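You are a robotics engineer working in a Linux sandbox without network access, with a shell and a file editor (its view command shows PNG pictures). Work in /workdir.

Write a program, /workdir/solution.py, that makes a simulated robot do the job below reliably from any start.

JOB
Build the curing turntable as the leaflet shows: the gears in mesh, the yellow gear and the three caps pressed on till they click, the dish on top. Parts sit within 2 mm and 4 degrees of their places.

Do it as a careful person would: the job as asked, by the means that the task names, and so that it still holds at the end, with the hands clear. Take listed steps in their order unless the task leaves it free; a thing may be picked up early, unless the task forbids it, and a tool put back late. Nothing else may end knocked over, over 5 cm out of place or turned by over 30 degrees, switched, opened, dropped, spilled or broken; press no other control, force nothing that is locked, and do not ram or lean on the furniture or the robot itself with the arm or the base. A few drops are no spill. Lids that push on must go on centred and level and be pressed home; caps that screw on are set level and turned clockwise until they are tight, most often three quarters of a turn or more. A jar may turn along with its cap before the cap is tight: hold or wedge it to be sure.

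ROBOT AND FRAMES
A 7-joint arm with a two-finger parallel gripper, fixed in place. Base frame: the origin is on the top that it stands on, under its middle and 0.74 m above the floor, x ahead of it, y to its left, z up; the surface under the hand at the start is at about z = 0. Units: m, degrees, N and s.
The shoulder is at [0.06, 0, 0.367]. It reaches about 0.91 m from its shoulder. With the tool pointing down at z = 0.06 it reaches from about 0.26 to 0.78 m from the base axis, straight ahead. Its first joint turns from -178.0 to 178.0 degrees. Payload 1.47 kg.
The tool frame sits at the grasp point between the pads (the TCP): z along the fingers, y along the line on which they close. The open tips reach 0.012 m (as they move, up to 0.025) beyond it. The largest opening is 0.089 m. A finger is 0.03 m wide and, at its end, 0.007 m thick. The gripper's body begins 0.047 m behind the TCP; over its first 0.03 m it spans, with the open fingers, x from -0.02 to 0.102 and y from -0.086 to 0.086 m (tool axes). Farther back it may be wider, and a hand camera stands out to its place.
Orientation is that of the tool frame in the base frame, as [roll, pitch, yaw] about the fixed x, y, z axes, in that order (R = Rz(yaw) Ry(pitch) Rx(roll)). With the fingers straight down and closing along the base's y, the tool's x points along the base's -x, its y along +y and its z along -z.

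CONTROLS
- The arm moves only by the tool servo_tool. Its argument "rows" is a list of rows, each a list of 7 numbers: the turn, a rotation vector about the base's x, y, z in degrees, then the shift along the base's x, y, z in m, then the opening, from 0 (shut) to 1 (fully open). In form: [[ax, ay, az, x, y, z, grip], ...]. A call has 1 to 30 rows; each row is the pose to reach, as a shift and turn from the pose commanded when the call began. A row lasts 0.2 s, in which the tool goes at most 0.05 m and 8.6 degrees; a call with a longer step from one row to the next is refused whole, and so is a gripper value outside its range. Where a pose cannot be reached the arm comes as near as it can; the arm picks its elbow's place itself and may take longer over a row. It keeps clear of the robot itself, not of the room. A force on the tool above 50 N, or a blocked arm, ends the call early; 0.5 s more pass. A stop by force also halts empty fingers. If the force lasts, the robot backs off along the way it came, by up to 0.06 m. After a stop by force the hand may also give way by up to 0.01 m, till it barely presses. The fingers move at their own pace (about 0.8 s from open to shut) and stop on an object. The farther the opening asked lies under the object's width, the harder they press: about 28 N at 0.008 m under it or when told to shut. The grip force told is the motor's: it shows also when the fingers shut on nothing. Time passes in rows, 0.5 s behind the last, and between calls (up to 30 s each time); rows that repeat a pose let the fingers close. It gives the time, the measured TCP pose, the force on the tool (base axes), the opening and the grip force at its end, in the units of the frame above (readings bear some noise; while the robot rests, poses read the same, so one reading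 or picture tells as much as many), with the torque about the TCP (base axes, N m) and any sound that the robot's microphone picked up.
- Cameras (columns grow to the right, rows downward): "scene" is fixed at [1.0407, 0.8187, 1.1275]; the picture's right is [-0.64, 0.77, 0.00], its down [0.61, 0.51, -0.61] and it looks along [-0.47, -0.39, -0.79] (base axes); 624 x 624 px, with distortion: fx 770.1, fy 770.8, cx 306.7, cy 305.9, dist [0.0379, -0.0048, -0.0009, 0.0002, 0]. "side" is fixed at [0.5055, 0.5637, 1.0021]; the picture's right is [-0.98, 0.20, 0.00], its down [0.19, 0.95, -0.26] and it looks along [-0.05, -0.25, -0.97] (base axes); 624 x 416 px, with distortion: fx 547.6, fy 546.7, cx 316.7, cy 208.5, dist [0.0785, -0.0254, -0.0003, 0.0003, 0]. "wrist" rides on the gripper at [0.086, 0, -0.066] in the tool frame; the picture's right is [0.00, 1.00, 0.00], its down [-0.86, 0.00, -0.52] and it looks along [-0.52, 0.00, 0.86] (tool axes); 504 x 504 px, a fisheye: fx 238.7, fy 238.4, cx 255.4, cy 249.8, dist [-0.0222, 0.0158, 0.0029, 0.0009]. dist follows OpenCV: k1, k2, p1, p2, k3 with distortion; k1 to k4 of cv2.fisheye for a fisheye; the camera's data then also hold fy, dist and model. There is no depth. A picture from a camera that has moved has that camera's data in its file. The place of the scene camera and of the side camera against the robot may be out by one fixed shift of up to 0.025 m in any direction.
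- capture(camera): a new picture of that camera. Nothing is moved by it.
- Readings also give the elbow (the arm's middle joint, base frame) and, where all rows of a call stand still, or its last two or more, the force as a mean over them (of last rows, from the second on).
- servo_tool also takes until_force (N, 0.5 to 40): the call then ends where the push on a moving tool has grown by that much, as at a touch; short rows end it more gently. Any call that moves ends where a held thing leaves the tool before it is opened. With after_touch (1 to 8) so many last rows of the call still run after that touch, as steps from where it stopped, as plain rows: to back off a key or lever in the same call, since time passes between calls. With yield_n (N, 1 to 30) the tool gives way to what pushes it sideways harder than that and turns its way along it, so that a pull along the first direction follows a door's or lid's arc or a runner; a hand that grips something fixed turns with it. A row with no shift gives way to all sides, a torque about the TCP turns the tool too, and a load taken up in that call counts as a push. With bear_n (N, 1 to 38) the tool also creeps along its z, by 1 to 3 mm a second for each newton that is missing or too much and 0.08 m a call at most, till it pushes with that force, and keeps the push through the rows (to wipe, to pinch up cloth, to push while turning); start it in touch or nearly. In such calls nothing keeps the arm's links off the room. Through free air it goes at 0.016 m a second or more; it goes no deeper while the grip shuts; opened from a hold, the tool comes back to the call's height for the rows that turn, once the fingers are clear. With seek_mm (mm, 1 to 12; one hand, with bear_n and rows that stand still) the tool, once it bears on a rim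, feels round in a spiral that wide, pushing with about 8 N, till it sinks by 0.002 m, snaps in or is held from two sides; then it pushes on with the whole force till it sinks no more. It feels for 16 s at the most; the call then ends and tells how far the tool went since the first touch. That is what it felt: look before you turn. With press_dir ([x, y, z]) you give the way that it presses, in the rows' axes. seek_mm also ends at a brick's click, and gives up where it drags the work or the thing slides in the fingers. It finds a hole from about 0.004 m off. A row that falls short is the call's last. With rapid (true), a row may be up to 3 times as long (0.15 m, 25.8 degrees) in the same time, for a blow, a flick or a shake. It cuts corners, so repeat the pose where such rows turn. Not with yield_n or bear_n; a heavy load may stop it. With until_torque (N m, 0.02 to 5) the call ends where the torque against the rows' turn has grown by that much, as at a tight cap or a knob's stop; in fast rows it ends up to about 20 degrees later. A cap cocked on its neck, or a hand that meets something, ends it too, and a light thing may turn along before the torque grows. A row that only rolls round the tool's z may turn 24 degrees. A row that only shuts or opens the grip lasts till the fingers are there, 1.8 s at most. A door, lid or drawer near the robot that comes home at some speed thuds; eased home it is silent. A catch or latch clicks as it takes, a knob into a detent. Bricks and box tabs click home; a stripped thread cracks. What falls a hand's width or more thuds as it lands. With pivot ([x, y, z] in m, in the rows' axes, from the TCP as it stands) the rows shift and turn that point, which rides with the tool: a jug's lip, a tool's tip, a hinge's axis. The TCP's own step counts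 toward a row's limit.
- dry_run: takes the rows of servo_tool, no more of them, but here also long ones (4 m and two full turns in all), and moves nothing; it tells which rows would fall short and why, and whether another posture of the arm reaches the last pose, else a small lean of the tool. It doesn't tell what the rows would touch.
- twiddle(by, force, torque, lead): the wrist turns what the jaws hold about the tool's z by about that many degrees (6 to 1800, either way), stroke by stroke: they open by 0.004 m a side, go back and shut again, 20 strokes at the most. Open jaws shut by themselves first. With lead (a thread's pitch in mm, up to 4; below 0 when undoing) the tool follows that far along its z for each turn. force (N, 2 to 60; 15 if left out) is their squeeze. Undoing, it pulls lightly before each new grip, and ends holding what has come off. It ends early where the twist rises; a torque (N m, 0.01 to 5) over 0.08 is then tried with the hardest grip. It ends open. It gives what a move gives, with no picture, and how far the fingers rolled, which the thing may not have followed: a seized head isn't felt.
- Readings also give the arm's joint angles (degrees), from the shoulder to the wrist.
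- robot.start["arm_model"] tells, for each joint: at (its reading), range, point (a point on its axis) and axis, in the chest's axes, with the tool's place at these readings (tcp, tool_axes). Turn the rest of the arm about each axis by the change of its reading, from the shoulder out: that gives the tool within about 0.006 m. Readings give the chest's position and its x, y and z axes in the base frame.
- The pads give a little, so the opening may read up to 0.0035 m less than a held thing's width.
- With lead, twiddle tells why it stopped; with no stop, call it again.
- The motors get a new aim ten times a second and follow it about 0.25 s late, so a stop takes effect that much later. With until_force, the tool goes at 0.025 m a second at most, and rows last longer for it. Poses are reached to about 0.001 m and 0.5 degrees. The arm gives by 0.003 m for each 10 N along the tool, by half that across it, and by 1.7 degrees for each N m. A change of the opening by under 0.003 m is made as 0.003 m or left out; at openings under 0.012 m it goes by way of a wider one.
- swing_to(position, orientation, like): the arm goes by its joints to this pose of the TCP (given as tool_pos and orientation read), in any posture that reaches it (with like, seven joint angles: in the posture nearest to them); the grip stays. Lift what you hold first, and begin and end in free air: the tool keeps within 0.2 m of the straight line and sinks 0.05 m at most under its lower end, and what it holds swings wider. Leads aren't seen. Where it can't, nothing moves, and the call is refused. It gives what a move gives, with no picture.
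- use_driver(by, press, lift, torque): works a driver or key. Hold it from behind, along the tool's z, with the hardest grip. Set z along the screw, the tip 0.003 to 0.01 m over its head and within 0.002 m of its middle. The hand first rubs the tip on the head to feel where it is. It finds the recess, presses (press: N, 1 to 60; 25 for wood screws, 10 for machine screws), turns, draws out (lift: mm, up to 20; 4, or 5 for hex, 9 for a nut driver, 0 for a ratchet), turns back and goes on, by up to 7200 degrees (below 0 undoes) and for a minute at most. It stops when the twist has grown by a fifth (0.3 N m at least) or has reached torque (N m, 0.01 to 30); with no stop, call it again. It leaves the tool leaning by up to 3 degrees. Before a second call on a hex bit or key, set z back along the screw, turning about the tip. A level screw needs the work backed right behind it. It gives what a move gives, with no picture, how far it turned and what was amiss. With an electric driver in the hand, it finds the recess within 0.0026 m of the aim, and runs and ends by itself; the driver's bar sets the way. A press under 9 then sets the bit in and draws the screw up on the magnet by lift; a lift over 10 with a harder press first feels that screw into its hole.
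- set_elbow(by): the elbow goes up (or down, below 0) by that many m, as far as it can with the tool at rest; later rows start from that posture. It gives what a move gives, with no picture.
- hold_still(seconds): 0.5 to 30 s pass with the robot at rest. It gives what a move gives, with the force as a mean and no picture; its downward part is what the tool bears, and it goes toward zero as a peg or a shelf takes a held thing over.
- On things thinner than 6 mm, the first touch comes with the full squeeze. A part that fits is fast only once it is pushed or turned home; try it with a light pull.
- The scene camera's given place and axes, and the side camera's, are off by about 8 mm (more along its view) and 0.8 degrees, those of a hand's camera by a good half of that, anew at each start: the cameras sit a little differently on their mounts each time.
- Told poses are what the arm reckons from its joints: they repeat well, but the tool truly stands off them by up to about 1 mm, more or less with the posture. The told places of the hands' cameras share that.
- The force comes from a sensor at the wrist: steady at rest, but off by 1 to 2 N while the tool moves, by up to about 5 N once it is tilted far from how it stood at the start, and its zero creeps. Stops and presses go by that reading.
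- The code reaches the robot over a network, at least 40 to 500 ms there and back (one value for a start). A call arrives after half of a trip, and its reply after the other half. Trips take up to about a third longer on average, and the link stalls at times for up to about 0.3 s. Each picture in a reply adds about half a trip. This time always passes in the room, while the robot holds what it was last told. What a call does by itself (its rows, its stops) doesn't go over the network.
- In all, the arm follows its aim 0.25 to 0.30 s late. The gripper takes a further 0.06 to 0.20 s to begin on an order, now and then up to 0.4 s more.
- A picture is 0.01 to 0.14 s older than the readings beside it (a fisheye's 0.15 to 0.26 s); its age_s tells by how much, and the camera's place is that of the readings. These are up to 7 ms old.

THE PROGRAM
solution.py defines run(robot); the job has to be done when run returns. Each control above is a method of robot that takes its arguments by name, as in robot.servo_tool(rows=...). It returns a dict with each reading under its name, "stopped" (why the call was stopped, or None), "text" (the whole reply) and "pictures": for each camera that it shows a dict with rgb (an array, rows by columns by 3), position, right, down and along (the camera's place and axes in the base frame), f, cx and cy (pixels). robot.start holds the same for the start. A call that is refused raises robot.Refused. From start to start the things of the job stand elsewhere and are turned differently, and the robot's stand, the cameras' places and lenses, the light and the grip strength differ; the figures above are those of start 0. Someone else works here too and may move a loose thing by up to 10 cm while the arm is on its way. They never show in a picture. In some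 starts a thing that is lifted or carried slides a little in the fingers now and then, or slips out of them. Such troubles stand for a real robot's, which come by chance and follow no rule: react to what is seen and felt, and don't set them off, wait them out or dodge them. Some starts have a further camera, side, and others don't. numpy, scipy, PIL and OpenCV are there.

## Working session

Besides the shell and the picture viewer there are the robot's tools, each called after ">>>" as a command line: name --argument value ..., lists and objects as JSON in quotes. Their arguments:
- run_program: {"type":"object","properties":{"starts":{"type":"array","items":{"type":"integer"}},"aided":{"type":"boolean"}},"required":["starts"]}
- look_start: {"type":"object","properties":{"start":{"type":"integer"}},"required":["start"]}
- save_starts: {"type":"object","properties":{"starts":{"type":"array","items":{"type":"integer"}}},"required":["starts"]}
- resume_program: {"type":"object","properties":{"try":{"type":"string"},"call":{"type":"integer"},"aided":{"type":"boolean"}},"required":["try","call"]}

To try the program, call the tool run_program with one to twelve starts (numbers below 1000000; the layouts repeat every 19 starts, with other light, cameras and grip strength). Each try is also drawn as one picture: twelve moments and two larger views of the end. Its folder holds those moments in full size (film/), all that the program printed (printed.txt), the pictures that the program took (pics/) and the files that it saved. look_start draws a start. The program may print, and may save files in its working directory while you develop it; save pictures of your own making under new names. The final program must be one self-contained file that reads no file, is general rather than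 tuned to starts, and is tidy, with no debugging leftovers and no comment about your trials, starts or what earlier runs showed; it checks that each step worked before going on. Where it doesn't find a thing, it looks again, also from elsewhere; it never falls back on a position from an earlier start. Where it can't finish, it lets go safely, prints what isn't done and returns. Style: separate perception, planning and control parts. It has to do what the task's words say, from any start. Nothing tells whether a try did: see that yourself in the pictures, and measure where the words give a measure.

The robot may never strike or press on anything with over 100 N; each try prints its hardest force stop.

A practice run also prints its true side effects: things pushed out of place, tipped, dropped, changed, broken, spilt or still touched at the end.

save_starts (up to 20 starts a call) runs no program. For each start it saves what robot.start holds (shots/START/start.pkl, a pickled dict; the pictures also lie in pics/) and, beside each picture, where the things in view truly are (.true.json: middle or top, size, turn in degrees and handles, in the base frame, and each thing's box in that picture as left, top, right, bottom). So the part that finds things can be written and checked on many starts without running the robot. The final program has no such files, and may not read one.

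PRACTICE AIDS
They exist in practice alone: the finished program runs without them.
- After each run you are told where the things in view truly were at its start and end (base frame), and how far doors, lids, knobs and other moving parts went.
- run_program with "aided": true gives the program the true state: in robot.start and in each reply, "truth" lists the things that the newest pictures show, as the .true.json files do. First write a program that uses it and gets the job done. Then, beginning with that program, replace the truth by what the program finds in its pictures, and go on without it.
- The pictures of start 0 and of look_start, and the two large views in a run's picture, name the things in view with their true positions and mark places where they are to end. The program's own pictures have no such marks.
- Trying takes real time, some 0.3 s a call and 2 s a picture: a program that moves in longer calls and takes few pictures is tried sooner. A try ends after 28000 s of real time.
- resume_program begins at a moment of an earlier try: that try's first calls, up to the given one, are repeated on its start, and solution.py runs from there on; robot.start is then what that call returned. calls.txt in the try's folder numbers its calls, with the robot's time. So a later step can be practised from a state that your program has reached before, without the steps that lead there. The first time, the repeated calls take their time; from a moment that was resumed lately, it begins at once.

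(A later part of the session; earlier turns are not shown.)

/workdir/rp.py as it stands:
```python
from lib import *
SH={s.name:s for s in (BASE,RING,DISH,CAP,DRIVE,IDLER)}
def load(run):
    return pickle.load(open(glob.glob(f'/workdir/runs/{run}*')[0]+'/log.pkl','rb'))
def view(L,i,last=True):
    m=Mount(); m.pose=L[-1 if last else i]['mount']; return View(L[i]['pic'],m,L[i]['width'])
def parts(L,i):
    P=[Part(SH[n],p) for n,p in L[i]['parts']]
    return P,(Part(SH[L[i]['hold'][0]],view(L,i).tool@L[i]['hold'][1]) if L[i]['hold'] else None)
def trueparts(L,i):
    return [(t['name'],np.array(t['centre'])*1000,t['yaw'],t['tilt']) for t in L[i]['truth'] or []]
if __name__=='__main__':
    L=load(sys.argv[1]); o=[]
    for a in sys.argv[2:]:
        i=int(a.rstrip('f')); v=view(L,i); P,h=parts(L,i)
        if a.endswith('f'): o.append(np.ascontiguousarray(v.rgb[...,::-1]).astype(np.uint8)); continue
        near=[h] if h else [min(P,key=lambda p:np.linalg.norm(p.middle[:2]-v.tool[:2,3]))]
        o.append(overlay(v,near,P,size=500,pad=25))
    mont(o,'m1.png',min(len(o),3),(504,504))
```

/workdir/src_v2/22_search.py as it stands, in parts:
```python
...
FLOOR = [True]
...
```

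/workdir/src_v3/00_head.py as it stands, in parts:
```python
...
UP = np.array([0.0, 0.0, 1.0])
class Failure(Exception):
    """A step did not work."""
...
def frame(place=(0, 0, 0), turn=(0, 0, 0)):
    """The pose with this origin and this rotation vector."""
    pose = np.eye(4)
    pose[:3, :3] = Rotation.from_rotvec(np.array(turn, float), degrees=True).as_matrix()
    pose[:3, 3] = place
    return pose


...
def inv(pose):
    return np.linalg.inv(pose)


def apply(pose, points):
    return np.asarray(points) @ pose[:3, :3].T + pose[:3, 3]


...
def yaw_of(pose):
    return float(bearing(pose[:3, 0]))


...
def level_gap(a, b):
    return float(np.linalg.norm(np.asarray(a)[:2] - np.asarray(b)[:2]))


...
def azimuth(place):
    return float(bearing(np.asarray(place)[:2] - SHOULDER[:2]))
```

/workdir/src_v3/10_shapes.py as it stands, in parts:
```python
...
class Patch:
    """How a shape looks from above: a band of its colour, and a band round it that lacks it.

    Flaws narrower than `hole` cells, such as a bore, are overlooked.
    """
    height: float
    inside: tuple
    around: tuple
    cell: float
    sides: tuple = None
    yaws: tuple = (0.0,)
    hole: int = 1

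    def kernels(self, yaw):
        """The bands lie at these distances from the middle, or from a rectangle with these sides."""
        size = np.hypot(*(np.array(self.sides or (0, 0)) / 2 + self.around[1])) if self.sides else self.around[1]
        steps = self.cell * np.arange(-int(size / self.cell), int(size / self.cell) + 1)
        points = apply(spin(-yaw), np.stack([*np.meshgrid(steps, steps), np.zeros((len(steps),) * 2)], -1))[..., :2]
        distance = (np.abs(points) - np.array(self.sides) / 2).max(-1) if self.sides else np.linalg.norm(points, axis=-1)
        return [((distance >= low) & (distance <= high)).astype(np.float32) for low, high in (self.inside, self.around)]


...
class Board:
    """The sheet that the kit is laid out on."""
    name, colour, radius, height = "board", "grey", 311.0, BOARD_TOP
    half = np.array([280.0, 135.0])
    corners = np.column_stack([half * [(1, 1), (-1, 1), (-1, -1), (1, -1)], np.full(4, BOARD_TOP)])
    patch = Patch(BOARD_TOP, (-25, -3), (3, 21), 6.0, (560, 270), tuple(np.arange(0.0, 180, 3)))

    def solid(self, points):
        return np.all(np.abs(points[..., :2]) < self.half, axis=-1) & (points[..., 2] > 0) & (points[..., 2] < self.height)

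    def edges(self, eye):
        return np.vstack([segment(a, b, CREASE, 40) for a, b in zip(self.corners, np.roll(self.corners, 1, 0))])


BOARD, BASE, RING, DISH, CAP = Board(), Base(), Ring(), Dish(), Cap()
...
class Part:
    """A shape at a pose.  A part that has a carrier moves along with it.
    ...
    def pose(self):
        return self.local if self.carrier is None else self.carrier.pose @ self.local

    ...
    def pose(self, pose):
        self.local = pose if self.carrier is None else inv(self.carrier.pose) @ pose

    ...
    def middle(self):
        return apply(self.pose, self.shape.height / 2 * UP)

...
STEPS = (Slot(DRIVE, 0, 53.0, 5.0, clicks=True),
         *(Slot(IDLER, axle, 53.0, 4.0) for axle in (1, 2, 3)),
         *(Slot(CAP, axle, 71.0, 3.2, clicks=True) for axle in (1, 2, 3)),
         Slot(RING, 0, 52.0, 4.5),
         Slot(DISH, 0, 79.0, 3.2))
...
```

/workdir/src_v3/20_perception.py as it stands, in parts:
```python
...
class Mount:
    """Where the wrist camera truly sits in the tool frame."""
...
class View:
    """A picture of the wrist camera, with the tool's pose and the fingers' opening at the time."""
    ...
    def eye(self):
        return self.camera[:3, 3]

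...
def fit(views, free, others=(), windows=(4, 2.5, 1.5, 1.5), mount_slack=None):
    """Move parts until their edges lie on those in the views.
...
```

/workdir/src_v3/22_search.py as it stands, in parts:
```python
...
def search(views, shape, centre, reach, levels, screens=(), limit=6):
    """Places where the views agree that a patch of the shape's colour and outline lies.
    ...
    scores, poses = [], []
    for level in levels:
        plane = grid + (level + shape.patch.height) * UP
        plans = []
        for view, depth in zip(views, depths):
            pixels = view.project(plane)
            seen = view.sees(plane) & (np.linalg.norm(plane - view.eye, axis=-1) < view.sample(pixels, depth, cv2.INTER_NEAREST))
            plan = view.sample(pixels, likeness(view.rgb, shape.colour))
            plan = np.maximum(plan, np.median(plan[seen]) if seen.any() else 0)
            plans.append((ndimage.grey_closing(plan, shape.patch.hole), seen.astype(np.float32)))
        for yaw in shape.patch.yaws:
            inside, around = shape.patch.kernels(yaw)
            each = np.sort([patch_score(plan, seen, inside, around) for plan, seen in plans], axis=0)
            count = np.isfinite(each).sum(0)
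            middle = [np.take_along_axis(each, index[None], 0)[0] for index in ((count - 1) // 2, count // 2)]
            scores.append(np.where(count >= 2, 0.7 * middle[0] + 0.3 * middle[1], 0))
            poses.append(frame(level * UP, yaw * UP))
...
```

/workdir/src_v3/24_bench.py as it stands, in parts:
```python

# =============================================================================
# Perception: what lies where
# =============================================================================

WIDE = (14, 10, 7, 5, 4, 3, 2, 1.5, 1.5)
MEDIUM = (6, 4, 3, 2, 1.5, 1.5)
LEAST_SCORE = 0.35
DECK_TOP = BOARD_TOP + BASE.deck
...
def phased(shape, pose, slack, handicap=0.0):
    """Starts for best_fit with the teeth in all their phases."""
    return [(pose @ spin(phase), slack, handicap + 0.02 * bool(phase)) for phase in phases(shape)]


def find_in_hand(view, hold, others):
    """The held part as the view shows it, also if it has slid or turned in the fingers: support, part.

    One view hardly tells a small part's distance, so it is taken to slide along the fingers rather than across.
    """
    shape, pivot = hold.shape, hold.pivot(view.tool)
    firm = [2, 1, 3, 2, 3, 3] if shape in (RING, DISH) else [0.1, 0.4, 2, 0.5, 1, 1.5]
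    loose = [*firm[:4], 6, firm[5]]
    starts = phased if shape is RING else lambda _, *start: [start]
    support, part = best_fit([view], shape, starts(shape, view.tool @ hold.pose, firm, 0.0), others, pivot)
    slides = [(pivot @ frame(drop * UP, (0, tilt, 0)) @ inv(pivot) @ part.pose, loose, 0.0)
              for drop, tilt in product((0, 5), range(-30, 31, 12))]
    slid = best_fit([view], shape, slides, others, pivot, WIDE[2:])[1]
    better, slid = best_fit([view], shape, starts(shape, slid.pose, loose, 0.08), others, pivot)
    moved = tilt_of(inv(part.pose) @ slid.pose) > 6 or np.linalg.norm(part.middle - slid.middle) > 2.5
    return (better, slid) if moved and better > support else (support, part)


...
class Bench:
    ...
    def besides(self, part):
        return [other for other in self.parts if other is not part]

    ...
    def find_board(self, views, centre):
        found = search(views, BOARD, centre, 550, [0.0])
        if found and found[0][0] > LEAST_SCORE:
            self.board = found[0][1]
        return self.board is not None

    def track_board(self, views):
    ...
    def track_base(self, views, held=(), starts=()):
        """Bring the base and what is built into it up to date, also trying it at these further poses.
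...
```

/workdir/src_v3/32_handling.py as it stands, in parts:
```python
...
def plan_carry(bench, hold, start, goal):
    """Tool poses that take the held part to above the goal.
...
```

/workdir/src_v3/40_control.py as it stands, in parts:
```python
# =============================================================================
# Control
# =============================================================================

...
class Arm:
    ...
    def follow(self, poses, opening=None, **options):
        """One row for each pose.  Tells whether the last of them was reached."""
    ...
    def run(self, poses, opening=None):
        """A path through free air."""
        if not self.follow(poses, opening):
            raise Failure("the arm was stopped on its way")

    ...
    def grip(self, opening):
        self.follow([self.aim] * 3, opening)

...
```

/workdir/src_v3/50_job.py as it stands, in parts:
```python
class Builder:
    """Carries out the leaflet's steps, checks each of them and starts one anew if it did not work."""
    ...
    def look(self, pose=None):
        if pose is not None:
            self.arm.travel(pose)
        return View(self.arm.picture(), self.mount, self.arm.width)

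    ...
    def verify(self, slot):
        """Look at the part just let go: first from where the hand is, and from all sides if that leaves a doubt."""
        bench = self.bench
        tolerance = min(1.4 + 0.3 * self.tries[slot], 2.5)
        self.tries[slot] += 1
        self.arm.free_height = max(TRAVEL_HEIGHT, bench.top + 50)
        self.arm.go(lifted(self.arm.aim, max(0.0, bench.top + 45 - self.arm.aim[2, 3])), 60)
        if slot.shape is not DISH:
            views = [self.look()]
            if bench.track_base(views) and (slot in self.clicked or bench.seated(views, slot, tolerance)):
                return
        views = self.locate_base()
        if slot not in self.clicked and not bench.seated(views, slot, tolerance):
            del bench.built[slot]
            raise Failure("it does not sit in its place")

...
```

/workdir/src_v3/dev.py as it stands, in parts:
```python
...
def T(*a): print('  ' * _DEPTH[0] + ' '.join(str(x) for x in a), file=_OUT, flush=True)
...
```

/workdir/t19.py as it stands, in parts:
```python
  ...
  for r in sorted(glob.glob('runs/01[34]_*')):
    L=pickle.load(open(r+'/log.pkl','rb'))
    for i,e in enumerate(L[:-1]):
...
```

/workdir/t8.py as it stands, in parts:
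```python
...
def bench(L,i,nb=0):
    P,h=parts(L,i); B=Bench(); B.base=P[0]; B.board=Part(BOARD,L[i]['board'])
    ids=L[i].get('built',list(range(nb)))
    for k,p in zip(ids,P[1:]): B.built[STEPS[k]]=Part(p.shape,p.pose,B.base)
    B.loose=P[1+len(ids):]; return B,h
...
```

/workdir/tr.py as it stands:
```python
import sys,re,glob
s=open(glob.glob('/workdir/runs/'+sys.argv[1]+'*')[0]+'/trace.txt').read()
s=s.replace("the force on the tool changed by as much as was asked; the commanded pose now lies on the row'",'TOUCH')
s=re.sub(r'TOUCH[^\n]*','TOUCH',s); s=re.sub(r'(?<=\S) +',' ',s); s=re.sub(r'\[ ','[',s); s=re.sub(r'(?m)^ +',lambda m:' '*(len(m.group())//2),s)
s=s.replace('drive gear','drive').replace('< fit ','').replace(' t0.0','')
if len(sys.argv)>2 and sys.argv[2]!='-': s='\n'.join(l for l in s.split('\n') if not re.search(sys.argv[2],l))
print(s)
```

View /workdir/m1.png

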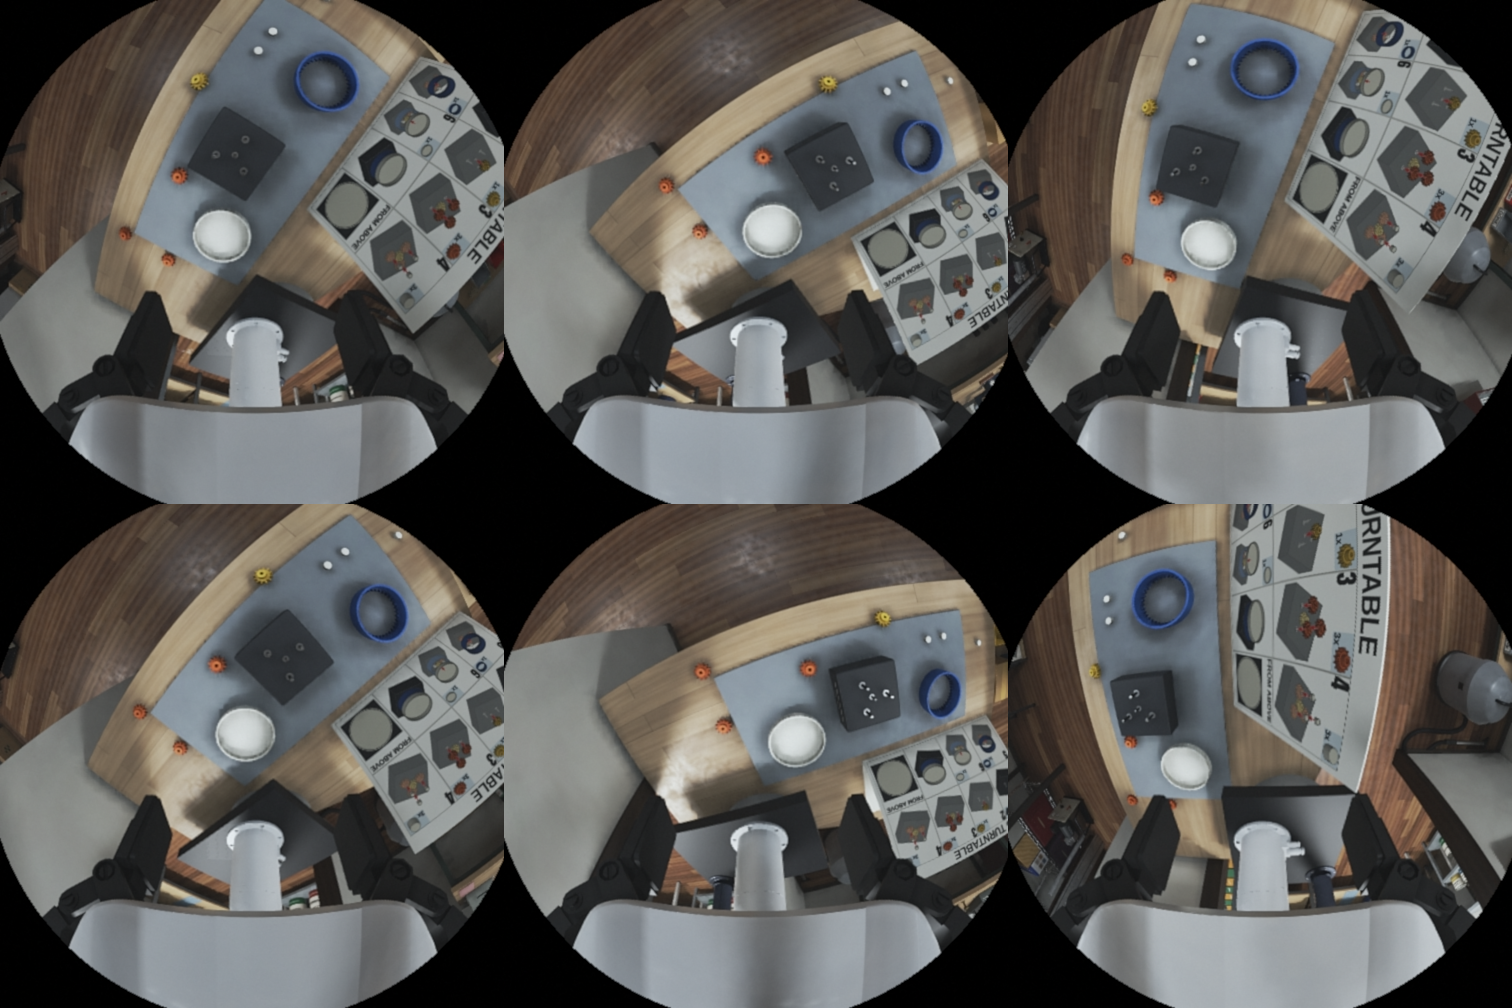

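```bash
cd /workdir; cat lib.py | head -30; cat > t20.py <<'E'
from t8 import *
import lib, sys
src=open('all_src').read() if False else None
import inspect
G=search.__globals__
code=open('/workdir/src/22_search.py').read()
code=code.replace("plan = np.maximum(plan, np.median(plan[seen]) if seen.any() else 0)","plan = np.maximum(plan, np.median(plan[seen]) if seen.any() else 0) if FLOOR[0] else plan")
G['FLOOR']=[True]; exec(code,G); S=G['search']
for r in sorted(glob.glob('runs/01[345]_*')):
    L=pickle.load(open(r+'/log.pkl','rb'))
    V=[View(L[i]['pic'],Mount(),L[i]['width']) for i in range(2)]
    c=(V[0].tool[:3,3]+V[1].tool[:3,3])/2
    o=[]
    for f in (True,False):
        G['FLOOR'][0]=f
        b=S(V,BOARD,c,550,[0.0])
        o.append(f"board {b[0][0]:.2f}/{b[1][0] if len(b)>1 else 0:.2f} {b[0][1].middle[:2].round()} {yaw_of(b[0][1].pose):.0f}" if b else 'none')
        if b:
            s=S(V,BASE,b[0][1].middle,330,[8.0]); o.append('base '+' '.join(f'{x:.2f}' for x,_ in s[:2])+f' {s[0][1].middle[:2].round()}')
    print(r[5:],*o,sep=' | ',flush=True)
E
python t20.py
```

```text
import pickle,glob,time,json
_src=''.join(open(f).read() for f in sorted(glob.glob('/workdir/src/[0-9]*.py')))
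import sys
exec(compile(_src,'all_src','exec'),globals())
open('/workdir/all_src','w').write(_src)
from mont import mont
np.set_printoptions(precision=2,suppress=True,linewidth=170)
def overlay(v,parts,others=(),k=6,pad=10,size=None,gam=.7):
    R=[(p,visible_edges(p,v,[*parts,*others])) for p in parts]
    uv=np.vstack([v.project(apply(p.pose,r[:,:3])) for p,r in R]+[v.project(p.middle)[None] for p in parts[:1]]); kind=np.concatenate([r[:,9] for p,r in R]+[[4]])
    a=np.clip(uv.min(0)-pad,0,490).astype(int); b=np.maximum(np.clip(uv.max(0)+pad,0,624).astype(int),a+10)
    if size: k=size/max(b-a)
    im=cv2.resize((255*(v.rgb[a[1]:b[1],a[0]:b[0],::-1]/255.)**gam).astype(np.uint8),None,fx=k,fy=k,interpolation=cv2.INTER_CUBIC)
    for u,c in zip((uv-a+.5)*k-.5,kind): cv2.circle(im,tuple((u*16).astype(int)),18,[(0,255,0),(255,255,0),(255,0,255),(0,255,255),(0,0,255)][int(c)],-1,cv2.LINE_AA,4)
    return im
def desc(p):
    return f"{p.shape.name} {p.middle} yaw {yaw_of(p.pose):.1f} tilt {tilt_of(p.pose):.1f}"
013_start0 | board 0.42/0.00 [425. 265.] 3 | base 0.42 0.30 [419. 263.] | board 0.87/0.00 [425. 265.] 3 | base 0.38 0.31 [419. 259.]
013_start3 | board 0.54/0.00 [ 252. -416.] 90 | base 0.48 0.18 [ 254. -394.] | board 1.00/0.00 [ 252. -410.] 90 | base 0.47 [ 254. -396.]
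013_start4 | board 0.46/0.00 [346. 262.] 0 | base 0.47 0.17 [324. 232.] | board 0.77/0.00 [346. 262.] 0 | base 0.45 [328. 232.]
013_start9 | board 0.34/0.00 [378.   7.] 135 | base 0.34 0.23 [344.  -7.] | board 0.59/0.00 [372.   7.] 135 | base 0.32 0.22 [346.  -7.]
014_start10 | board 0.46/0.00 [384.   7.] 135 | base 0.30 0.19 [382. -11.] | board 0.88/0.00 [384.   7.] 135 | base 0.30 0.20 [382. -11.]
014_start11 | board 0.48/0.00 [ 260. -409.] 87 | base 0.39 0.26 [ 262. -415.] | board 0.76/0.00 [ 260. -409.] 87 | base 0.38 0.25 [ 262. -415.]
014_start18 | board 0.47/0.00 [359.   6.] 135 | base 0.34 0.28 [349.   8.] | board 0.79/0.00 [359.   6.] 135 | base 0.34 0.28 [349.   8.]
014_start2 | board 0.39/0.00 [ 266. -411.] 90 | base 0.31 0.31 [  56. -465.] | board 0.72/0.00 [ 266. -411.] 90 | base 0.32 0.30 [  56. -465.]
014_start5 | board 0.34/0.00 [ 278. -314.] 93 | base 0.39 0.32 [ 252. -324.] | board 0.87/0.00 [ 272. -314.] 93 | base 0.37 0.31 [ 250. -328.]
014_start6 | board 0.47/0.00 [418. 277.] 177 | base 0.48 0.31 [404. 311.] | board 0.76/0.00 [418. 277.] 177 | base 0.40 0.33 [412. 315.]
014_start7 | board 0.54/0.00 [ 271. -414.] 90 | base 0.38 [ 245. -408.] | board 1.11/0.00 [ 271. -414.] 90 | base 0.37 [ 245. -408.]
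014_start8 | board 0.65/0.00 [374. 255.] 0 | base 0.54 [384. 241.] | board 0.83/0.00 [374. 255.] 0 | base 0.53 [384. 241.]
015_start1 | board 0.46/0.00 [ 260. -397.] 87 | base 0.37 [ 254. -379.] | board 0.93/0.00 [ 260. -391.] 87 | base 0.32 0.17 [ 250. -381.]
015_start12 | board 0.51/0.00 [ 263. -315.] 90 | base 0.44 0.34 [ 257. -305.] | board 1.00/0.00 [ 263. -315.] 90 | base 0.39 0.34 [ 253. -305.]
015_start13 | board 0.38/0.00 [ 279. -308.] 90 | base 0.41 0.36 [ 301. -314.] | board 0.81/0.00 [ 279. -314.] 90 | base 0.38 0.35 [ 301. -316.]
015_start14 | board 0.46/0.00 [ 272. -411.] 90 | base 0.44 [ 230. -433.] | board 0.62/0.00 [ 272. -411.] 90 | base 0.44 0.18 [ 230. -433.]
015_start15 | board 0.50/0.00 [ 271. -406.] 84 | base 0.47 0.24 [ 237. -368.] | board 0.93/0.00 [ 271. -406.] 84 | base 0.45 0.22 [ 237. -368.]
015_start16 | board 0.23/0.00 [ 273. -312.] 93 | base 0.45 0.29 [ 299. -290.] | board 0.71/0.00 [ 273. -312.] 93 | base 0.40 0.27 [ 299. -294.]
015_start17 | board 0.36/0.00 [ 276. -298.] 90 | base 0.39 0.32 [ 318. -304.] | board 0.68/0.00 [ 276. -316.] 90 | base 0.34 0.32 [ 314. -302.]
```

```bash
cd /workdir; python - <<'E'
import re
def sub(f,a,b):
    s=open(f).read(); assert s.count(a)==1,(f,a,s.count(a)); open(f,'w').write(s.replace(a,b))
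sub('src/10_shapes.py','''    Flaws narrower than `hole` cells, such as a bore, are overlooked.
''','''    Flaws narrower than `hole` cells, such as a bore, are overlooked, and so are
    differences among the `dull` per cent of the surroundings that are least like its colour.
''')
sub('src/10_shapes.py','''    hole: int = 1
''','''    hole: int = 1
    dull: float = 50.0
''')
sub('src/10_shapes.py','tuple(np.arange(0.0, 180, 3)))','tuple(np.arange(0.0, 180, 3)), dull=0)')
sub('src/22_search.py','np.median(plan[seen]) if','np.percentile(plan[seen], shape.patch.dull) if')
sub('src/24_bench.py','''        found = search(views, BOARD, centre, 550, [0.0])
        if found and found[0][0] > LEAST_SCORE:
            self.board = found[0][1]
        return self.board is not None
''','''        found = search(views, BOARD, centre, 550, [0.0], limit=1)
        self.board = found[0][1] if found else None
        return self.board is not None
''')
E
python tr.py 015_start13 '^ *#|^ *v?\(|plan_|best_fit' | sed -n '/take dish/,$p' | cut -c1-200 | head -70
```

```text
  > take dish[230.8 -137.2 19.5] y-0.0
   > inspect dish[230.8 -137.2 19.5] y-0.0
    < examine 1.41
 > insert dish@0
  > hover dish@0
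   > carry [339.3 -289.5 123.5] h-51 l0
    ! carry Failure('it slipped out of the fingers')
   ! hover Failure('it slipped out of the fingers')
  ! insert Failure('it slipped out of the fingers')
 ! install Failure('it slipped out of the fingers')
> recover 
 > free_hand 
 > locate_base 
  < track_base (v66, v67, v68) base[296.2 -323.8 46.5] y88.0 True
 < locate_base (v66, v67, v68)
 > survey (v66, v67, v68)
  < candidates (dish[230.3 -140.5 19.5] y0.0)
 < seated True
> install dish@0
 > fetch dish
  > take dish[232.9 -144. 19.5] y0.0
   > inspect dish[232.9 -144. 19.5] y0.0
    < examine 1.32
 > insert dish@0
  > hover dish@0
   > carry [333.4 -282.8 123.7] h-41 l0
   > measure_hold 
    < find_in_hand (0.86, dish[296.4 -323.5 129.1] y-26.6 t0.5)
   < measure_hold (v77, dish[296.4 -323.5 129.1] y-26.6 t0.5)
   < track_ring (v77) base[295.7 -323.8 46.5] y88.0 True
  < hover [332.8 -282.8 123.4] h-41 l0
  < lower -0.25
  > release 
 > verify dish@0
  > locate_base 
   < track_base (v78, v79, v80) base[296.2 -323.9 46.5] y87.9 True
  < locate_base (v78, v79, v80)
  < seated True
> free_hand 
```

View /workdir/runs/015_start13/film.png

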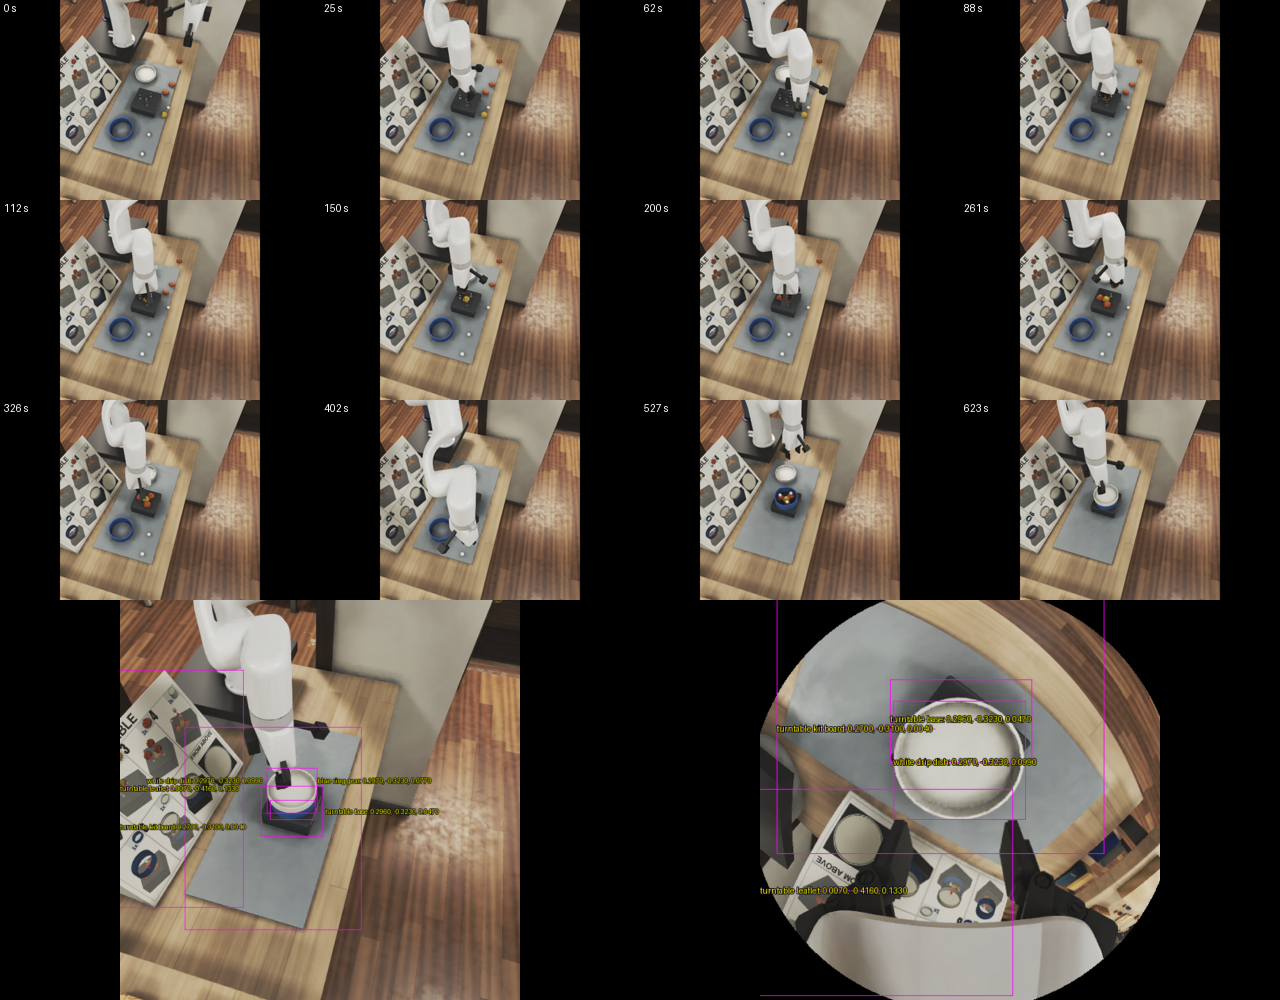

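```bash
cd /workdir; cat > fin.py <<'E'
import pickle,glob,sys,numpy as np
for r in sorted(sum([glob.glob('runs/'+a+'*') for a in sys.argv[1:]],[])):
    try: L=pickle.load(open(r+'/log.pkl','rb'))
    except Exception: continue
    t=L[-1]['truth']
    if not t: continue
    if r.endswith('14') and '-v' in sys.argv: print(t[0])
    b=[x for x in t if 'base' in x['name']]
    if not b: continue
    b=np.array(b[0]['centre'])*1000
    print(r[5:],[(x['name'].split()[1],np.round(np.array(x['centre'])*1000-b,2).tolist(),x['tilt']) for x in t if x['name'].split()[1] in('ring','drip','drive')])
E
python fin.py 015 -v; ls runs/015_start14; 
```

```text
015_start1 [('ring', [1.0, 1.0, 30.0], 0), ('drip', [1.0, 1.0, 52.0], 0), ('drive', [0.0, 0.0, 23.0], 0)]
015_start12 [('ring', [1.0, 1.0, 30.0], 0), ('drip', [1.0, 1.0, 52.0], 0), ('drive', [0.0, 0.0, 23.0], 0)]
015_start13 [('ring', [1.0, 0.0, 30.0], 0), ('drip', [1.0, 0.0, 52.0], 0), ('drive', [0.0, 0.0, 23.0], 0)]
{'name': 'turntable base', 'centre': [0.228, -0.426, 0.047], 'size': [0.118, 0.118, 0.077], 'yaw': 16.0, 'tilt': 0, 'foot_top_z': [0.008, 0.085]}
015_start14 [('ring', [1.0, 0.0, 30.0], 0), ('drip', [1.0, 0.0, 52.0], 0), ('drive', [0.0, 0.0, 23.0], 0)]
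015_start15 [('ring', [0.0, 0.0, 30.0], 0), ('drip', [0.0, 0.0, 52.0], 0), ('drive', [0.0, 0.0, 23.0], 0)]
015_start16 [('ring', [-56.0, -194.0, -22.0], 0), ('drip', [-60.0, 156.0, -27.0], 0), ('drive', [128.0, -79.0, -33.0], 19)]
015_start17 [('ring', [1.0, 0.0, 30.0], 0), ('drip', [1.0, 0.0, 52.0], 0), ('drive', [0.0, 0.0, 23.0], 0)]
calls.txt
film
film.png
log.pkl
pics
printed.txt
solution.py
trace.txt
```

```bash
cd /workdir; cat > t21.py <<'E'
from t8 import *
for r in sorted(sum([glob.glob('runs/'+a+'*') for a in sys.argv[1:]],[])):
    L=pickle.load(open(r+'/log.pkl','rb'))
    if len(L)<30: continue
    B,h=bench(L,len(L)-1); V=[view(L,i) for i in range(len(L)-3,len(L))]
    if len(B.built)<9: print(r,'incomplete'); continue
    B.track_base(V); ring,dish=B.built[STEPS[-2]],B.built[STEPS[-1]]
    r0=ring.middle-B.base.middle
    d=Part(DISH,dish.pose); s=fit(V,{d:[3,3,2,2,2,0]},B.besides(dish),MEDIUM)
    tr=[x for x in L[-1]['truth'] or [] if 'base' in x['name']]
    print(r[5:],'ring',r0[:2],'dish',(d.middle-B.base.middle),round(s,2),'base err',(B.base.middle[:2]-np.array(tr[0]['centre'][:2])*1000) if tr else None, 'az',round(azimuth(B.base.middle)))
E
python t21.py 015; python tr.py 015_start12 '^ *v?\(|plan_|best_fit' | sed -n '/install ring/,$p' | cut -c1-200 | head -90
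```

```text
015_start1 ring [-0.12 -0.29] dish [ 1.18  0.73 52.06] 0.97 base err [-1.11  1.36] az -66
015_start12 ring [0.13 0.  ] dish [ 0.52  0.27 52.2 ] 0.93 base err [-0.02  0.8 ] az -59
015_start13 ring [ 0.09 -0.34] dish [ 0.35  0.02 52.05] 0.95 base err [ 0.2  -0.93] az -54
015_start14 ring [0.48 0.03] dish [ 1.05  0.12 52.09] 0.94 base err [1.63 0.39] az -68
015_start15 ring [0.64 0.11] dish [ 0.05  0.31 52.2 ] 0.96 base err [-1.23 -0.55] az -66
015_start17 ring [0.13 0.02] dish [ 0.34  0.67 52.23] 0.94 base err [ 0.97 -1.87] az -50
> install ring@0
 > fetch ring
  > take ring[230.2 -485.1 24.5] y0.0
   > inspect ring[230.2 -485.1 24.5] y0.0
    < examine 1.65
   #296 516.0 [181.5 -497.9 71.9] F [0.2 -0.1 -0.2] T [0.01, 0.02, 0.0] w18.9
   #298 519.1 [180.9 -497.4 46.3] F [0.1 0. -0.2] T [0.01, 0.03, -0.01] w18.9
   #299 520.8 [180.9 -497.5 46.4] F [0.1 -0. -0.1] T [-0.01, 0.05, -0.01] w6.0
 > insert ring@0
  > hover ring@0
   > carry [224.9 -354.1 99. ] h-30 l1
   > measure_hold 
    < find_in_hand (0.70, ring[249.7 -309.8 130.4] y46.1 t0.6)
   < measure_hold (v57, ring[249.7 -309.8 130.4] y46.1 t0.6)
   < track_base (v57) base[250. -309.8 46.5] y90.0 True
  < hover [225. -353.8 99.5] h-30 l1
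   #305 538.6 [224.7 -353.7 114.3] F [0.2 0.1 -0.9] T [-0.03, 0.04, 0.0] w6.0
   #306 542.3 [225.2 -354. 99.2] F [0. 0.3 0.3] T [0.07, 0.04, -0.01] w6.0 stopped in row 14: the force on the tool changed by as much as was asked; the commanded pose now lies on the r
   #307 543.5 [225.3 -354.2 99.3] F [0. 0.3 0.2] T [0.06, 0.04, 0.0] w6.0
   #308 544.8 [225. -353.9 98.9] F [0.4 -0.3 2.1] T [0.23, 0.08, -0.01] w6.0
   #309 546.2 [225. -354. 98.8] F [0.2 -0.2 2.9] T [0.23, 0.11, 0.0] w6.0
   #310 547.5 [225.2 -354.2 98.5] F [-0. 0.3 4.9] T [0.29, 0.19, 0.0] w6.0
   #311 548.9 [225.1 -353.9 99. ] F [0.3 -0.4 1. ] T [0.08, 0.05, -0.01] w6.0
  < lower -1.07
  > release 
   #312 550.6 [225.1 -353.9 99. ] F [0.3 -0.1 -0.1] T [0.0, 0.05, 0.0] w18.9
   #313 552.2 [225.1 -353. 123.4] F [-0.1 0. -0.1] T [0.01, -0.01, 0.0] w18.9
 > verify ring@0
  #314 553.8 [224.4 -353.2 137.8] F [0. 0.1 -0.4] T [-0.02, 0.02, 0.0] w60.5
  < track_base (v58) base[249.8 -309.9 46.5] y90.2 True
  < seated True
> install dish@0
 > fetch dish
  > take dish[230.2 -134.8 19.5] y-0.0
   > inspect dish[230.2 -134.8 19.5] y-0.0
    < examine 1.43
   #324 569.7 [255.4 -86.7 69.1] F [0.2 0. -0.2] T [0.0, 0.03, 0.0] w17.2
   #326 572.8 [254.6 -87.1 44.2] F [0.1 0. -0.2] T [0.0, 0.02, 0.0] w17.2
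   #327 575.0 [254.5 -87. 44.1] F [0.1 -0. -0.1] T [0.0, 0.02, -0.01] w4.4
 > insert dish@0
  > hover dish@0
   > carry [290.3 -273.1 123. ] h-47 l0
   > measure_hold 
    < find_in_hand (0.89, dish[249.7 -310.1 128.9] y-17.1 t0.2)
   < measure_hold (v63, dish[249.7 -310.1 128.9] y-17.1 t0.2)
   < track_ring (v63) base[249.9 -309.5 46.5] y90.2 True
  < hover [290.3 -272.7 122.8] h-47 l0
   #333 590.8 [290.6 -273.1 123. ] F [-0.1 0.1 -0.1] T [-0.01, -0.01, -0.01] w4.4 stopped in row 26: the force on the tool changed by as much as was asked; the commanded pose now lies on the r
   #334 592.0 [290.6 -273.1 123. ] F [-0.1 0.2 -0. ] T [-0.02, -0.02, -0.01] w4.4
   #335 593.3 [290.6 -273. 123. ] F [0.3 -0.3 2.1] T [0.01, -0.02, -0.01] w4.4
   #336 594.6 [290.5 -272.9 123. ] F [-0.8 1. 5.6] T [-0.01, 0.01, -0.01] w4.4
   #337 596.0 [290.4 -272.7 123. ] F [0. -0.1 0.6] T [0.01, -0.02, -0.01] w4.4
  < lower 0.16
  > release 
   #338 597.7 [290.4 -272.7 123. ] F [0. -0.1 -0.2] T [0.01, 0.02, -0.01] w16.8
 > verify dish@0
  > locate_base 
   < track_base (v64, v65, v66) base[250. -310.2 46.5] y90.2 True
  < locate_base (v64, v65, v66)
  < seated True
> free_hand 
```

```bash
cd /workdir; cat > t22.py <<'E'
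from t8 import *
for r in sorted(sum([glob.glob('runs/'+a+'*') for a in sys.argv[1:]],[])):
    L=pickle.load(open(r+'/log.pkl','rb'))
    if len(L)<30: continue
    idx=[i for i in range(len(L)) if len(L[i].get('built',[]))==8]
    print(r[5:])
    out=[]
    for i in idx:
        B,h=bench(L,i); V=[view(L,i)]
        if np.linalg.norm(V[0].eye[:2]-B.base.middle[:2])>190: continue
        ok=B.track_base(V,[h] if h else []); ring=B.built[STEPS[-2]]
        d=Part(RING,frame(STEPS[-2].pose(B.base)[:3,3],yaw_of(ring.pose)*UP)); s=fit(V,{d:[3,3,0,0,0,3]},B.besides(ring)+([h] if h else []),MEDIUM)
        print('   ',i,ok,'H' if h else ' ',(d.middle-B.base.middle)[:2],round(s,2),'eye',(V[0].eye-B.base.middle).round())
E
python t22.py 015_start1 2>&1 | head -60
```

```text
015_start1
    79 True   [-0.25  0.09] 0.62 eye [ 43. -92. 167.]
    80 True   [ 0.35 -0.07] 0.6 eye [-37. 118. 174.]
    81 True   [-0.17  0.33] 0.65 eye [ 50. 174. 173.]
    84 True H [ 0.45 -0.05] 0.54 eye [100. -19. 181.]
015_start12
    58 True   [-0.1   0.35] 0.67 eye [ 50. -80. 154.]
    59 True   [0.25 0.53] 0.53 eye [  3. 102. 161.]
    60 True   [-0.28  0.2 ] 0.56 eye [ 54. 178. 160.]
    63 True H [0.95 0.69] 0.55 eye [101. -21. 168.]
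015_start13
    61 True   [ 0.16 -0.64] 0.72 eye [ 43. -88. 163.]
    62 True   [ 1.46 -1.6 ] 0.58 eye [-52. 114. 170.]
    63 True   [-0.07  0.17] 0.65 eye [  9. 183. 169.]
    64 False   [-0.  0.] 0.0 eye [ 32. 186.  93.]
    65 False H [-0.  0.] 0.0 eye [ 31. 186.  69.]
    66 True   [-0.03 -0.19] 0.65 eye [-51. -31. 215.]
    67 True   [ 0.06 -0.41] 0.71 eye [ 31. -49. 215.]
    68 True   [ 0.05 -0.3 ] 0.65 eye [ 50.  31. 214.]
    70 True   [ 0.13 -0.88] 0.83 eye [  -0. -131.  305.]
    71 True   [ 0.19 -0.39] 0.76 eye [ 45.  14. 304.]
    73 True   [ 1.3  -1.01] 0.52 eye [-57. 111. 170.]
    74 True   [-0.11  0.17] 0.65 eye [  8. 179. 169.]
    77 True H [ 0.63 -0.45] 0.62 eye [ 98. -17. 178.]
015_start14
    65 True   [0.8  0.31] 0.71 eye [-66. -71. 162.]
    66 True   [2.06 0.51] 0.67 eye [-14. 131. 167.]
    70 True H [ 1.54 -0.02] 0.61 eye [101. -30. 176.]
015_start15
    76 True   [0.21 0.34] 0.59 eye [ 93. -26. 164.]
    77 True   [0.17 0.58] 0.57 eye [ 12.  93. 169.]
    78 True   [0.43 0.41] 0.53 eye [ 79. 159. 169.]
    81 True H [0.42 0.3 ] 0.59 eye [ 99. -25. 179.]
015_start17
    72 True   [0.01 0.48] 0.63 eye [  7. -99. 171.]
    73 True   [-0.56  1.31] 0.59 eye [-73.  95. 177.]
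    74 True   [-0.1   1.93] 0.5 eye [ -9. 173. 177.]
    77 True H [ 3.73 -0.29] 0.55 eye [105.  20. 186.]
```

```bash
cd /workdir; python fin.py 013 014; python - <<'E'
import pickle,numpy as np
L=pickle.load(open('/workdir/runs/014_start8/log.pkl','rb'))
last=None
for i,l in enumerate(L):
    t={x['name'].split()[1]:np.round(np.array(x['centre'])*1000).tolist() for x in l['truth'] or [] if x['name'].split()[1] in('ring','drip','base')}
    if t!=last and i>55: print(i,t)
    last=t
E
python tr.py 014_start8 '^ *v?\(|plan_|best_fit' | sed -n '/insert dish/,$p' | cut -c1-170 | head -30
```

```text
013_start0 [('ring', [0.0, 0.0, 30.0], 0), ('drip', [-1.0, 0.0, 52.0], 0), ('drive', [0.0, 0.0, 23.0], 0)]
013_start3 [('ring', [0.0, -1.0, 30.0], 0), ('drip', [0.0, 0.0, 52.0], 0), ('drive', [0.0, 0.0, 23.0], 0)]
013_start4 [('ring', [-1.0, -1.0, 30.0], 0), ('drip', [-1.0, -1.0, 52.0], 0), ('drive', [0.0, 0.0, 23.0], 0)]
013_start9 [('ring', [-1.0, 1.0, 30.0], 0), ('drip', [-1.0, 1.0, 52.0], 0), ('drive', [0.0, 0.0, 23.0], 0)]
014_start10 [('ring', [-1.0, -1.0, 30.0], 0), ('drip', [-1.0, -1.0, 52.0], 0), ('drive', [0.0, 0.0, 23.0], 0)]
014_start11 [('ring', [0.0, 0.0, 30.0], 0), ('drip', [0.0, 0.0, 52.0], 0), ('drive', [0.0, 0.0, 23.0], 0)]
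014_start18 [('ring', [0.0, 0.0, 30.0], 0), ('drip', [0.0, 0.0, 52.0], 0), ('drive', [0.0, 0.0, 23.0], 0)]
014_start2 [('ring', [0.0, 0.0, 30.0], 0), ('drip', [1.0, 0.0, 52.0], 0), ('drive', [0.0, 0.0, 23.0], 0)]
014_start5 [('ring', [0.0, 0.0, 30.0], 0), ('drip', [0.0, 0.0, 52.0], 0), ('drive', [0.0, 0.0, 23.0], 0)]
014_start6 [('ring', [0.0, 0.0, 30.0], 0), ('drip', [0.0, -1.0, 52.0], 0), ('drive', [0.0, 0.0, 23.0], 0)]
014_start7 [('ring', [0.0, 0.0, 30.0], 0), ('drip', [0.0, 0.0, 52.0], 0), ('drive', [0.0, 0.0, 23.0], 0)]
014_start8 [('ring', [0.0, -2.0, 30.0], 0), ('drip', [0.0, -3.0, 52.0], 0), ('drive', [0.0, 0.0, 23.0], 0)]
58 {'base': [367.0, 241.0, 47.0], 'ring': [541.0, 218.0, 25.0], 'drip': [191.0, 223.0, 20.0]}
63 {'base': [367.0, 241.0, 47.0], 'ring': [541.0, 218.0, 25.0], 'drip': [192.0, 223.0, 20.0]}
64 {'base': [367.0, 241.0, 47.0], 'ring': [542.0, 218.0, 25.0], 'drip': [192.0, 223.0, 20.0]}
73 {'base': [367.0, 241.0, 47.0], 'ring': [540.0, 218.0, 25.0], 'drip': [192.0, 223.0, 20.0]}
74 {'base': [367.0, 241.0, 47.0], 'ring': [367.0, 241.0, 130.0], 'drip': [192.0, 223.0, 20.0]}
75 {'base': [367.0, 241.0, 47.0], 'ring': [367.0, 240.0, 77.0], 'drip': [192.0, 223.0, 20.0]}
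80 {'base': [367.0, 241.0, 47.0], 'ring': [367.0, 240.0, 77.0], 'drip': [367.0, 241.0, 129.0]}
81 {'base': [367.0, 241.0, 47.0], 'ring': [367.0, 239.0, 77.0], 'drip': [367.0, 238.0, 99.0]}
 > insert dish@0
  > hover dish@0
   > carry [352.8 293.4 123.5] h16 l0
   > measure_hold 
    < find_in_hand (0.89, dish[367.5 240.7 129. ] y-14.6 t0.5)
   < measure_hold (v80, dish[367.5 240.7 129. ] y-14.6 t0.5)
   < track_base (v80) base[368.3 237. 46.5] y179.1 True
  < hover [353.1 290.1 122.8] h16 l0
   #395 710.1 [353. 290.7 123.2] F [0.3 0.8 0.6] T [-0.04, 0.02, 0.0] w4.7 stopped in row 27: the force on the tool changed by as much as was asked; the commanded pose no
   #396 711.3 [353. 290.7 123.2] F [0.3 0.6 0.2] T [-0.04, 0.04, -0.01] w4.7
   #397 712.6 [353.5 290.5 123.1] F [0.5 1. 2. ] T [0.0, -0.06, 0.02] w4.7
   #398 713.9 [353.4 290.6 123.1] F [-0.4 0. 5.8] T [-0.03, -0.07, 0.0] w4.7
   #399 715.2 [352.8 290.4 123.7] F [0.5 1.9 -0.7] T [0.06, -0.02, 0.03] w4.7
  < lower 0.24
  > release 
   #400 716.6 [353.1 290. 123.9] F [0.3 0.7 -0.3] T [-0.1, 0.04, 0.0] w16.9
 > verify dish@0
  < track_base (v81) base[368.3 237.5 46.5] y179.2 True
  < confirm True
> audit 
 > locate_base 
  < track_base (v82, v83, v84) base[368.1 240.5 46.5] y179.3 True
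 < locate_base (v82, v83, v84)
 < confirm False
< audit (v82, v83, v84)
> recover 
 > free_hand 
 > audit 
  > locate_base 
   < track_base (v85, v86, v87) base[368.1 240.5 46.5] y179.3 False
```

```bash
cd /workdir; cat > ed.py <<'E'
def sub(f,a,b):
    f='/workdir/src/'+f if '/' not in f else f
    s=open(f).read(); assert s.count(a)==1,(f,a,s.count(a)); open(f,'w').write(s.replace(a,b))
E
python - <<'E'
from ed import sub
sub('50_job.py','''        if slot.shape is not DISH:
            views = [self.look()]''','''        if slot.shape not in (RING, DISH):
            views = [self.look()]''')
sub('50_job.py','''        """Look at the part just let go: first from where the hand is, and from all sides if that leaves a doubt."""''',
'''        """Look at the part just let go: from all sides, unless it sits on an axle and one view leaves no doubt."""''')
sub('24_bench.py','''    shape, pivot = hold.shape, hold.pivot(view.tool)
''','''    def starts(pose, slack, handicap):
        return phased(shape, pose, slack, handicap) if shape is RING else [(pose, slack, handicap)]

    shape, pivot = hold.shape, hold.pivot(view.tool)
''')
sub('24_bench.py','''    starts = phased if shape is RING else lambda _, *start: [start]
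''','')
sub('24_bench.py','starts(shape, view.tool @ hold.pose, firm, 0.0)','starts(view.tool @ hold.pose, firm, 0.0)')
sub('24_bench.py','starts(shape, slid.pose, loose, 0.08)','starts(slid.pose, loose, 0.08)')
sub('40_control.py','''# Control
''','''# Control: the arm
''')
s=open('src/50_job.py').read()
s='''

# =============================================================================
# Control: the job
# =============================================================================

'''+s.lstrip('\n')
open('src/50_job.py','w').write(s)
E
cat > inj.py <<'E'


# ---- injected drops (development only) ----
_carry = Builder.carry
_DROPPED = Counter(); _RNG = []
PLAN_P = 0.5
def _carry2(b, goal):
    if not _RNG: _RNG.append(np.random.default_rng(int(abs(b.scene_camera[:3, 3].sum()) * 1000) % 100000))
    rng, name = _RNG[0], b.hold.shape.name
    first = level_gap(goal[:3, 3], b.arm.aim[:3, 3]) > 30 and b.hold.ready
    if first and _DROPPED[name] < 1 and rng.random() < (0.4 if name in ('cap', 'idler') else 0.65):
        _DROPPED[name] += 1
        path = plan_carry(b.bench, b.hold, b.arm.aim, goal)
        share = rng.choice([rng.uniform(0.1, 0.95), rng.uniform(0.6, 0.95), 1.0], p=[0.5, 0.35, 0.15])
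        k = max(1, int(round(share * len(path))))
        b.arm.run(path[:k])
        at = (b.arm.aim @ b.hold.pose)[:3, 3]
        try: b.arm.follow([b.arm.aim] + path[k:k + 2], b.hold.width + 8)
        except Failure: pass
        b.arm.grip(0)
        print('INJECT', name, round(share, 2), np.round(apply(inv(b.bench.base.pose), at)))
        T('INJECT', name, share, at)
        raise Failure('it slipped out of the fingers')
    return _carry(b, goal)
Builder.carry = _carry2
E
./mk.sh inj.py; tail -c 300 src/40_control.py; head -12 src/50_job.py
```

```text
 self.pose[2, 3]
        for _ in range(3):
            if np.linalg.norm(load) < 2:
                break
            self.move(frame((*(0.13 * load[:2] * (load[2] < 2)), max(load[2] - 0.5, 0) / STIFFNESS)) @ self.aim, rest=2)
            load = self.force - zero
        return height - goal[2, 3]


# =============================================================================
# Control: the job
# =============================================================================

class Builder:
    """Carries out the leaflet's steps, checks each of them and starts one anew if it did not work."""

    TROUBLES, REPEATS = 30, 6
    HIGH = 190.0
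    PRESS = 44.0
```

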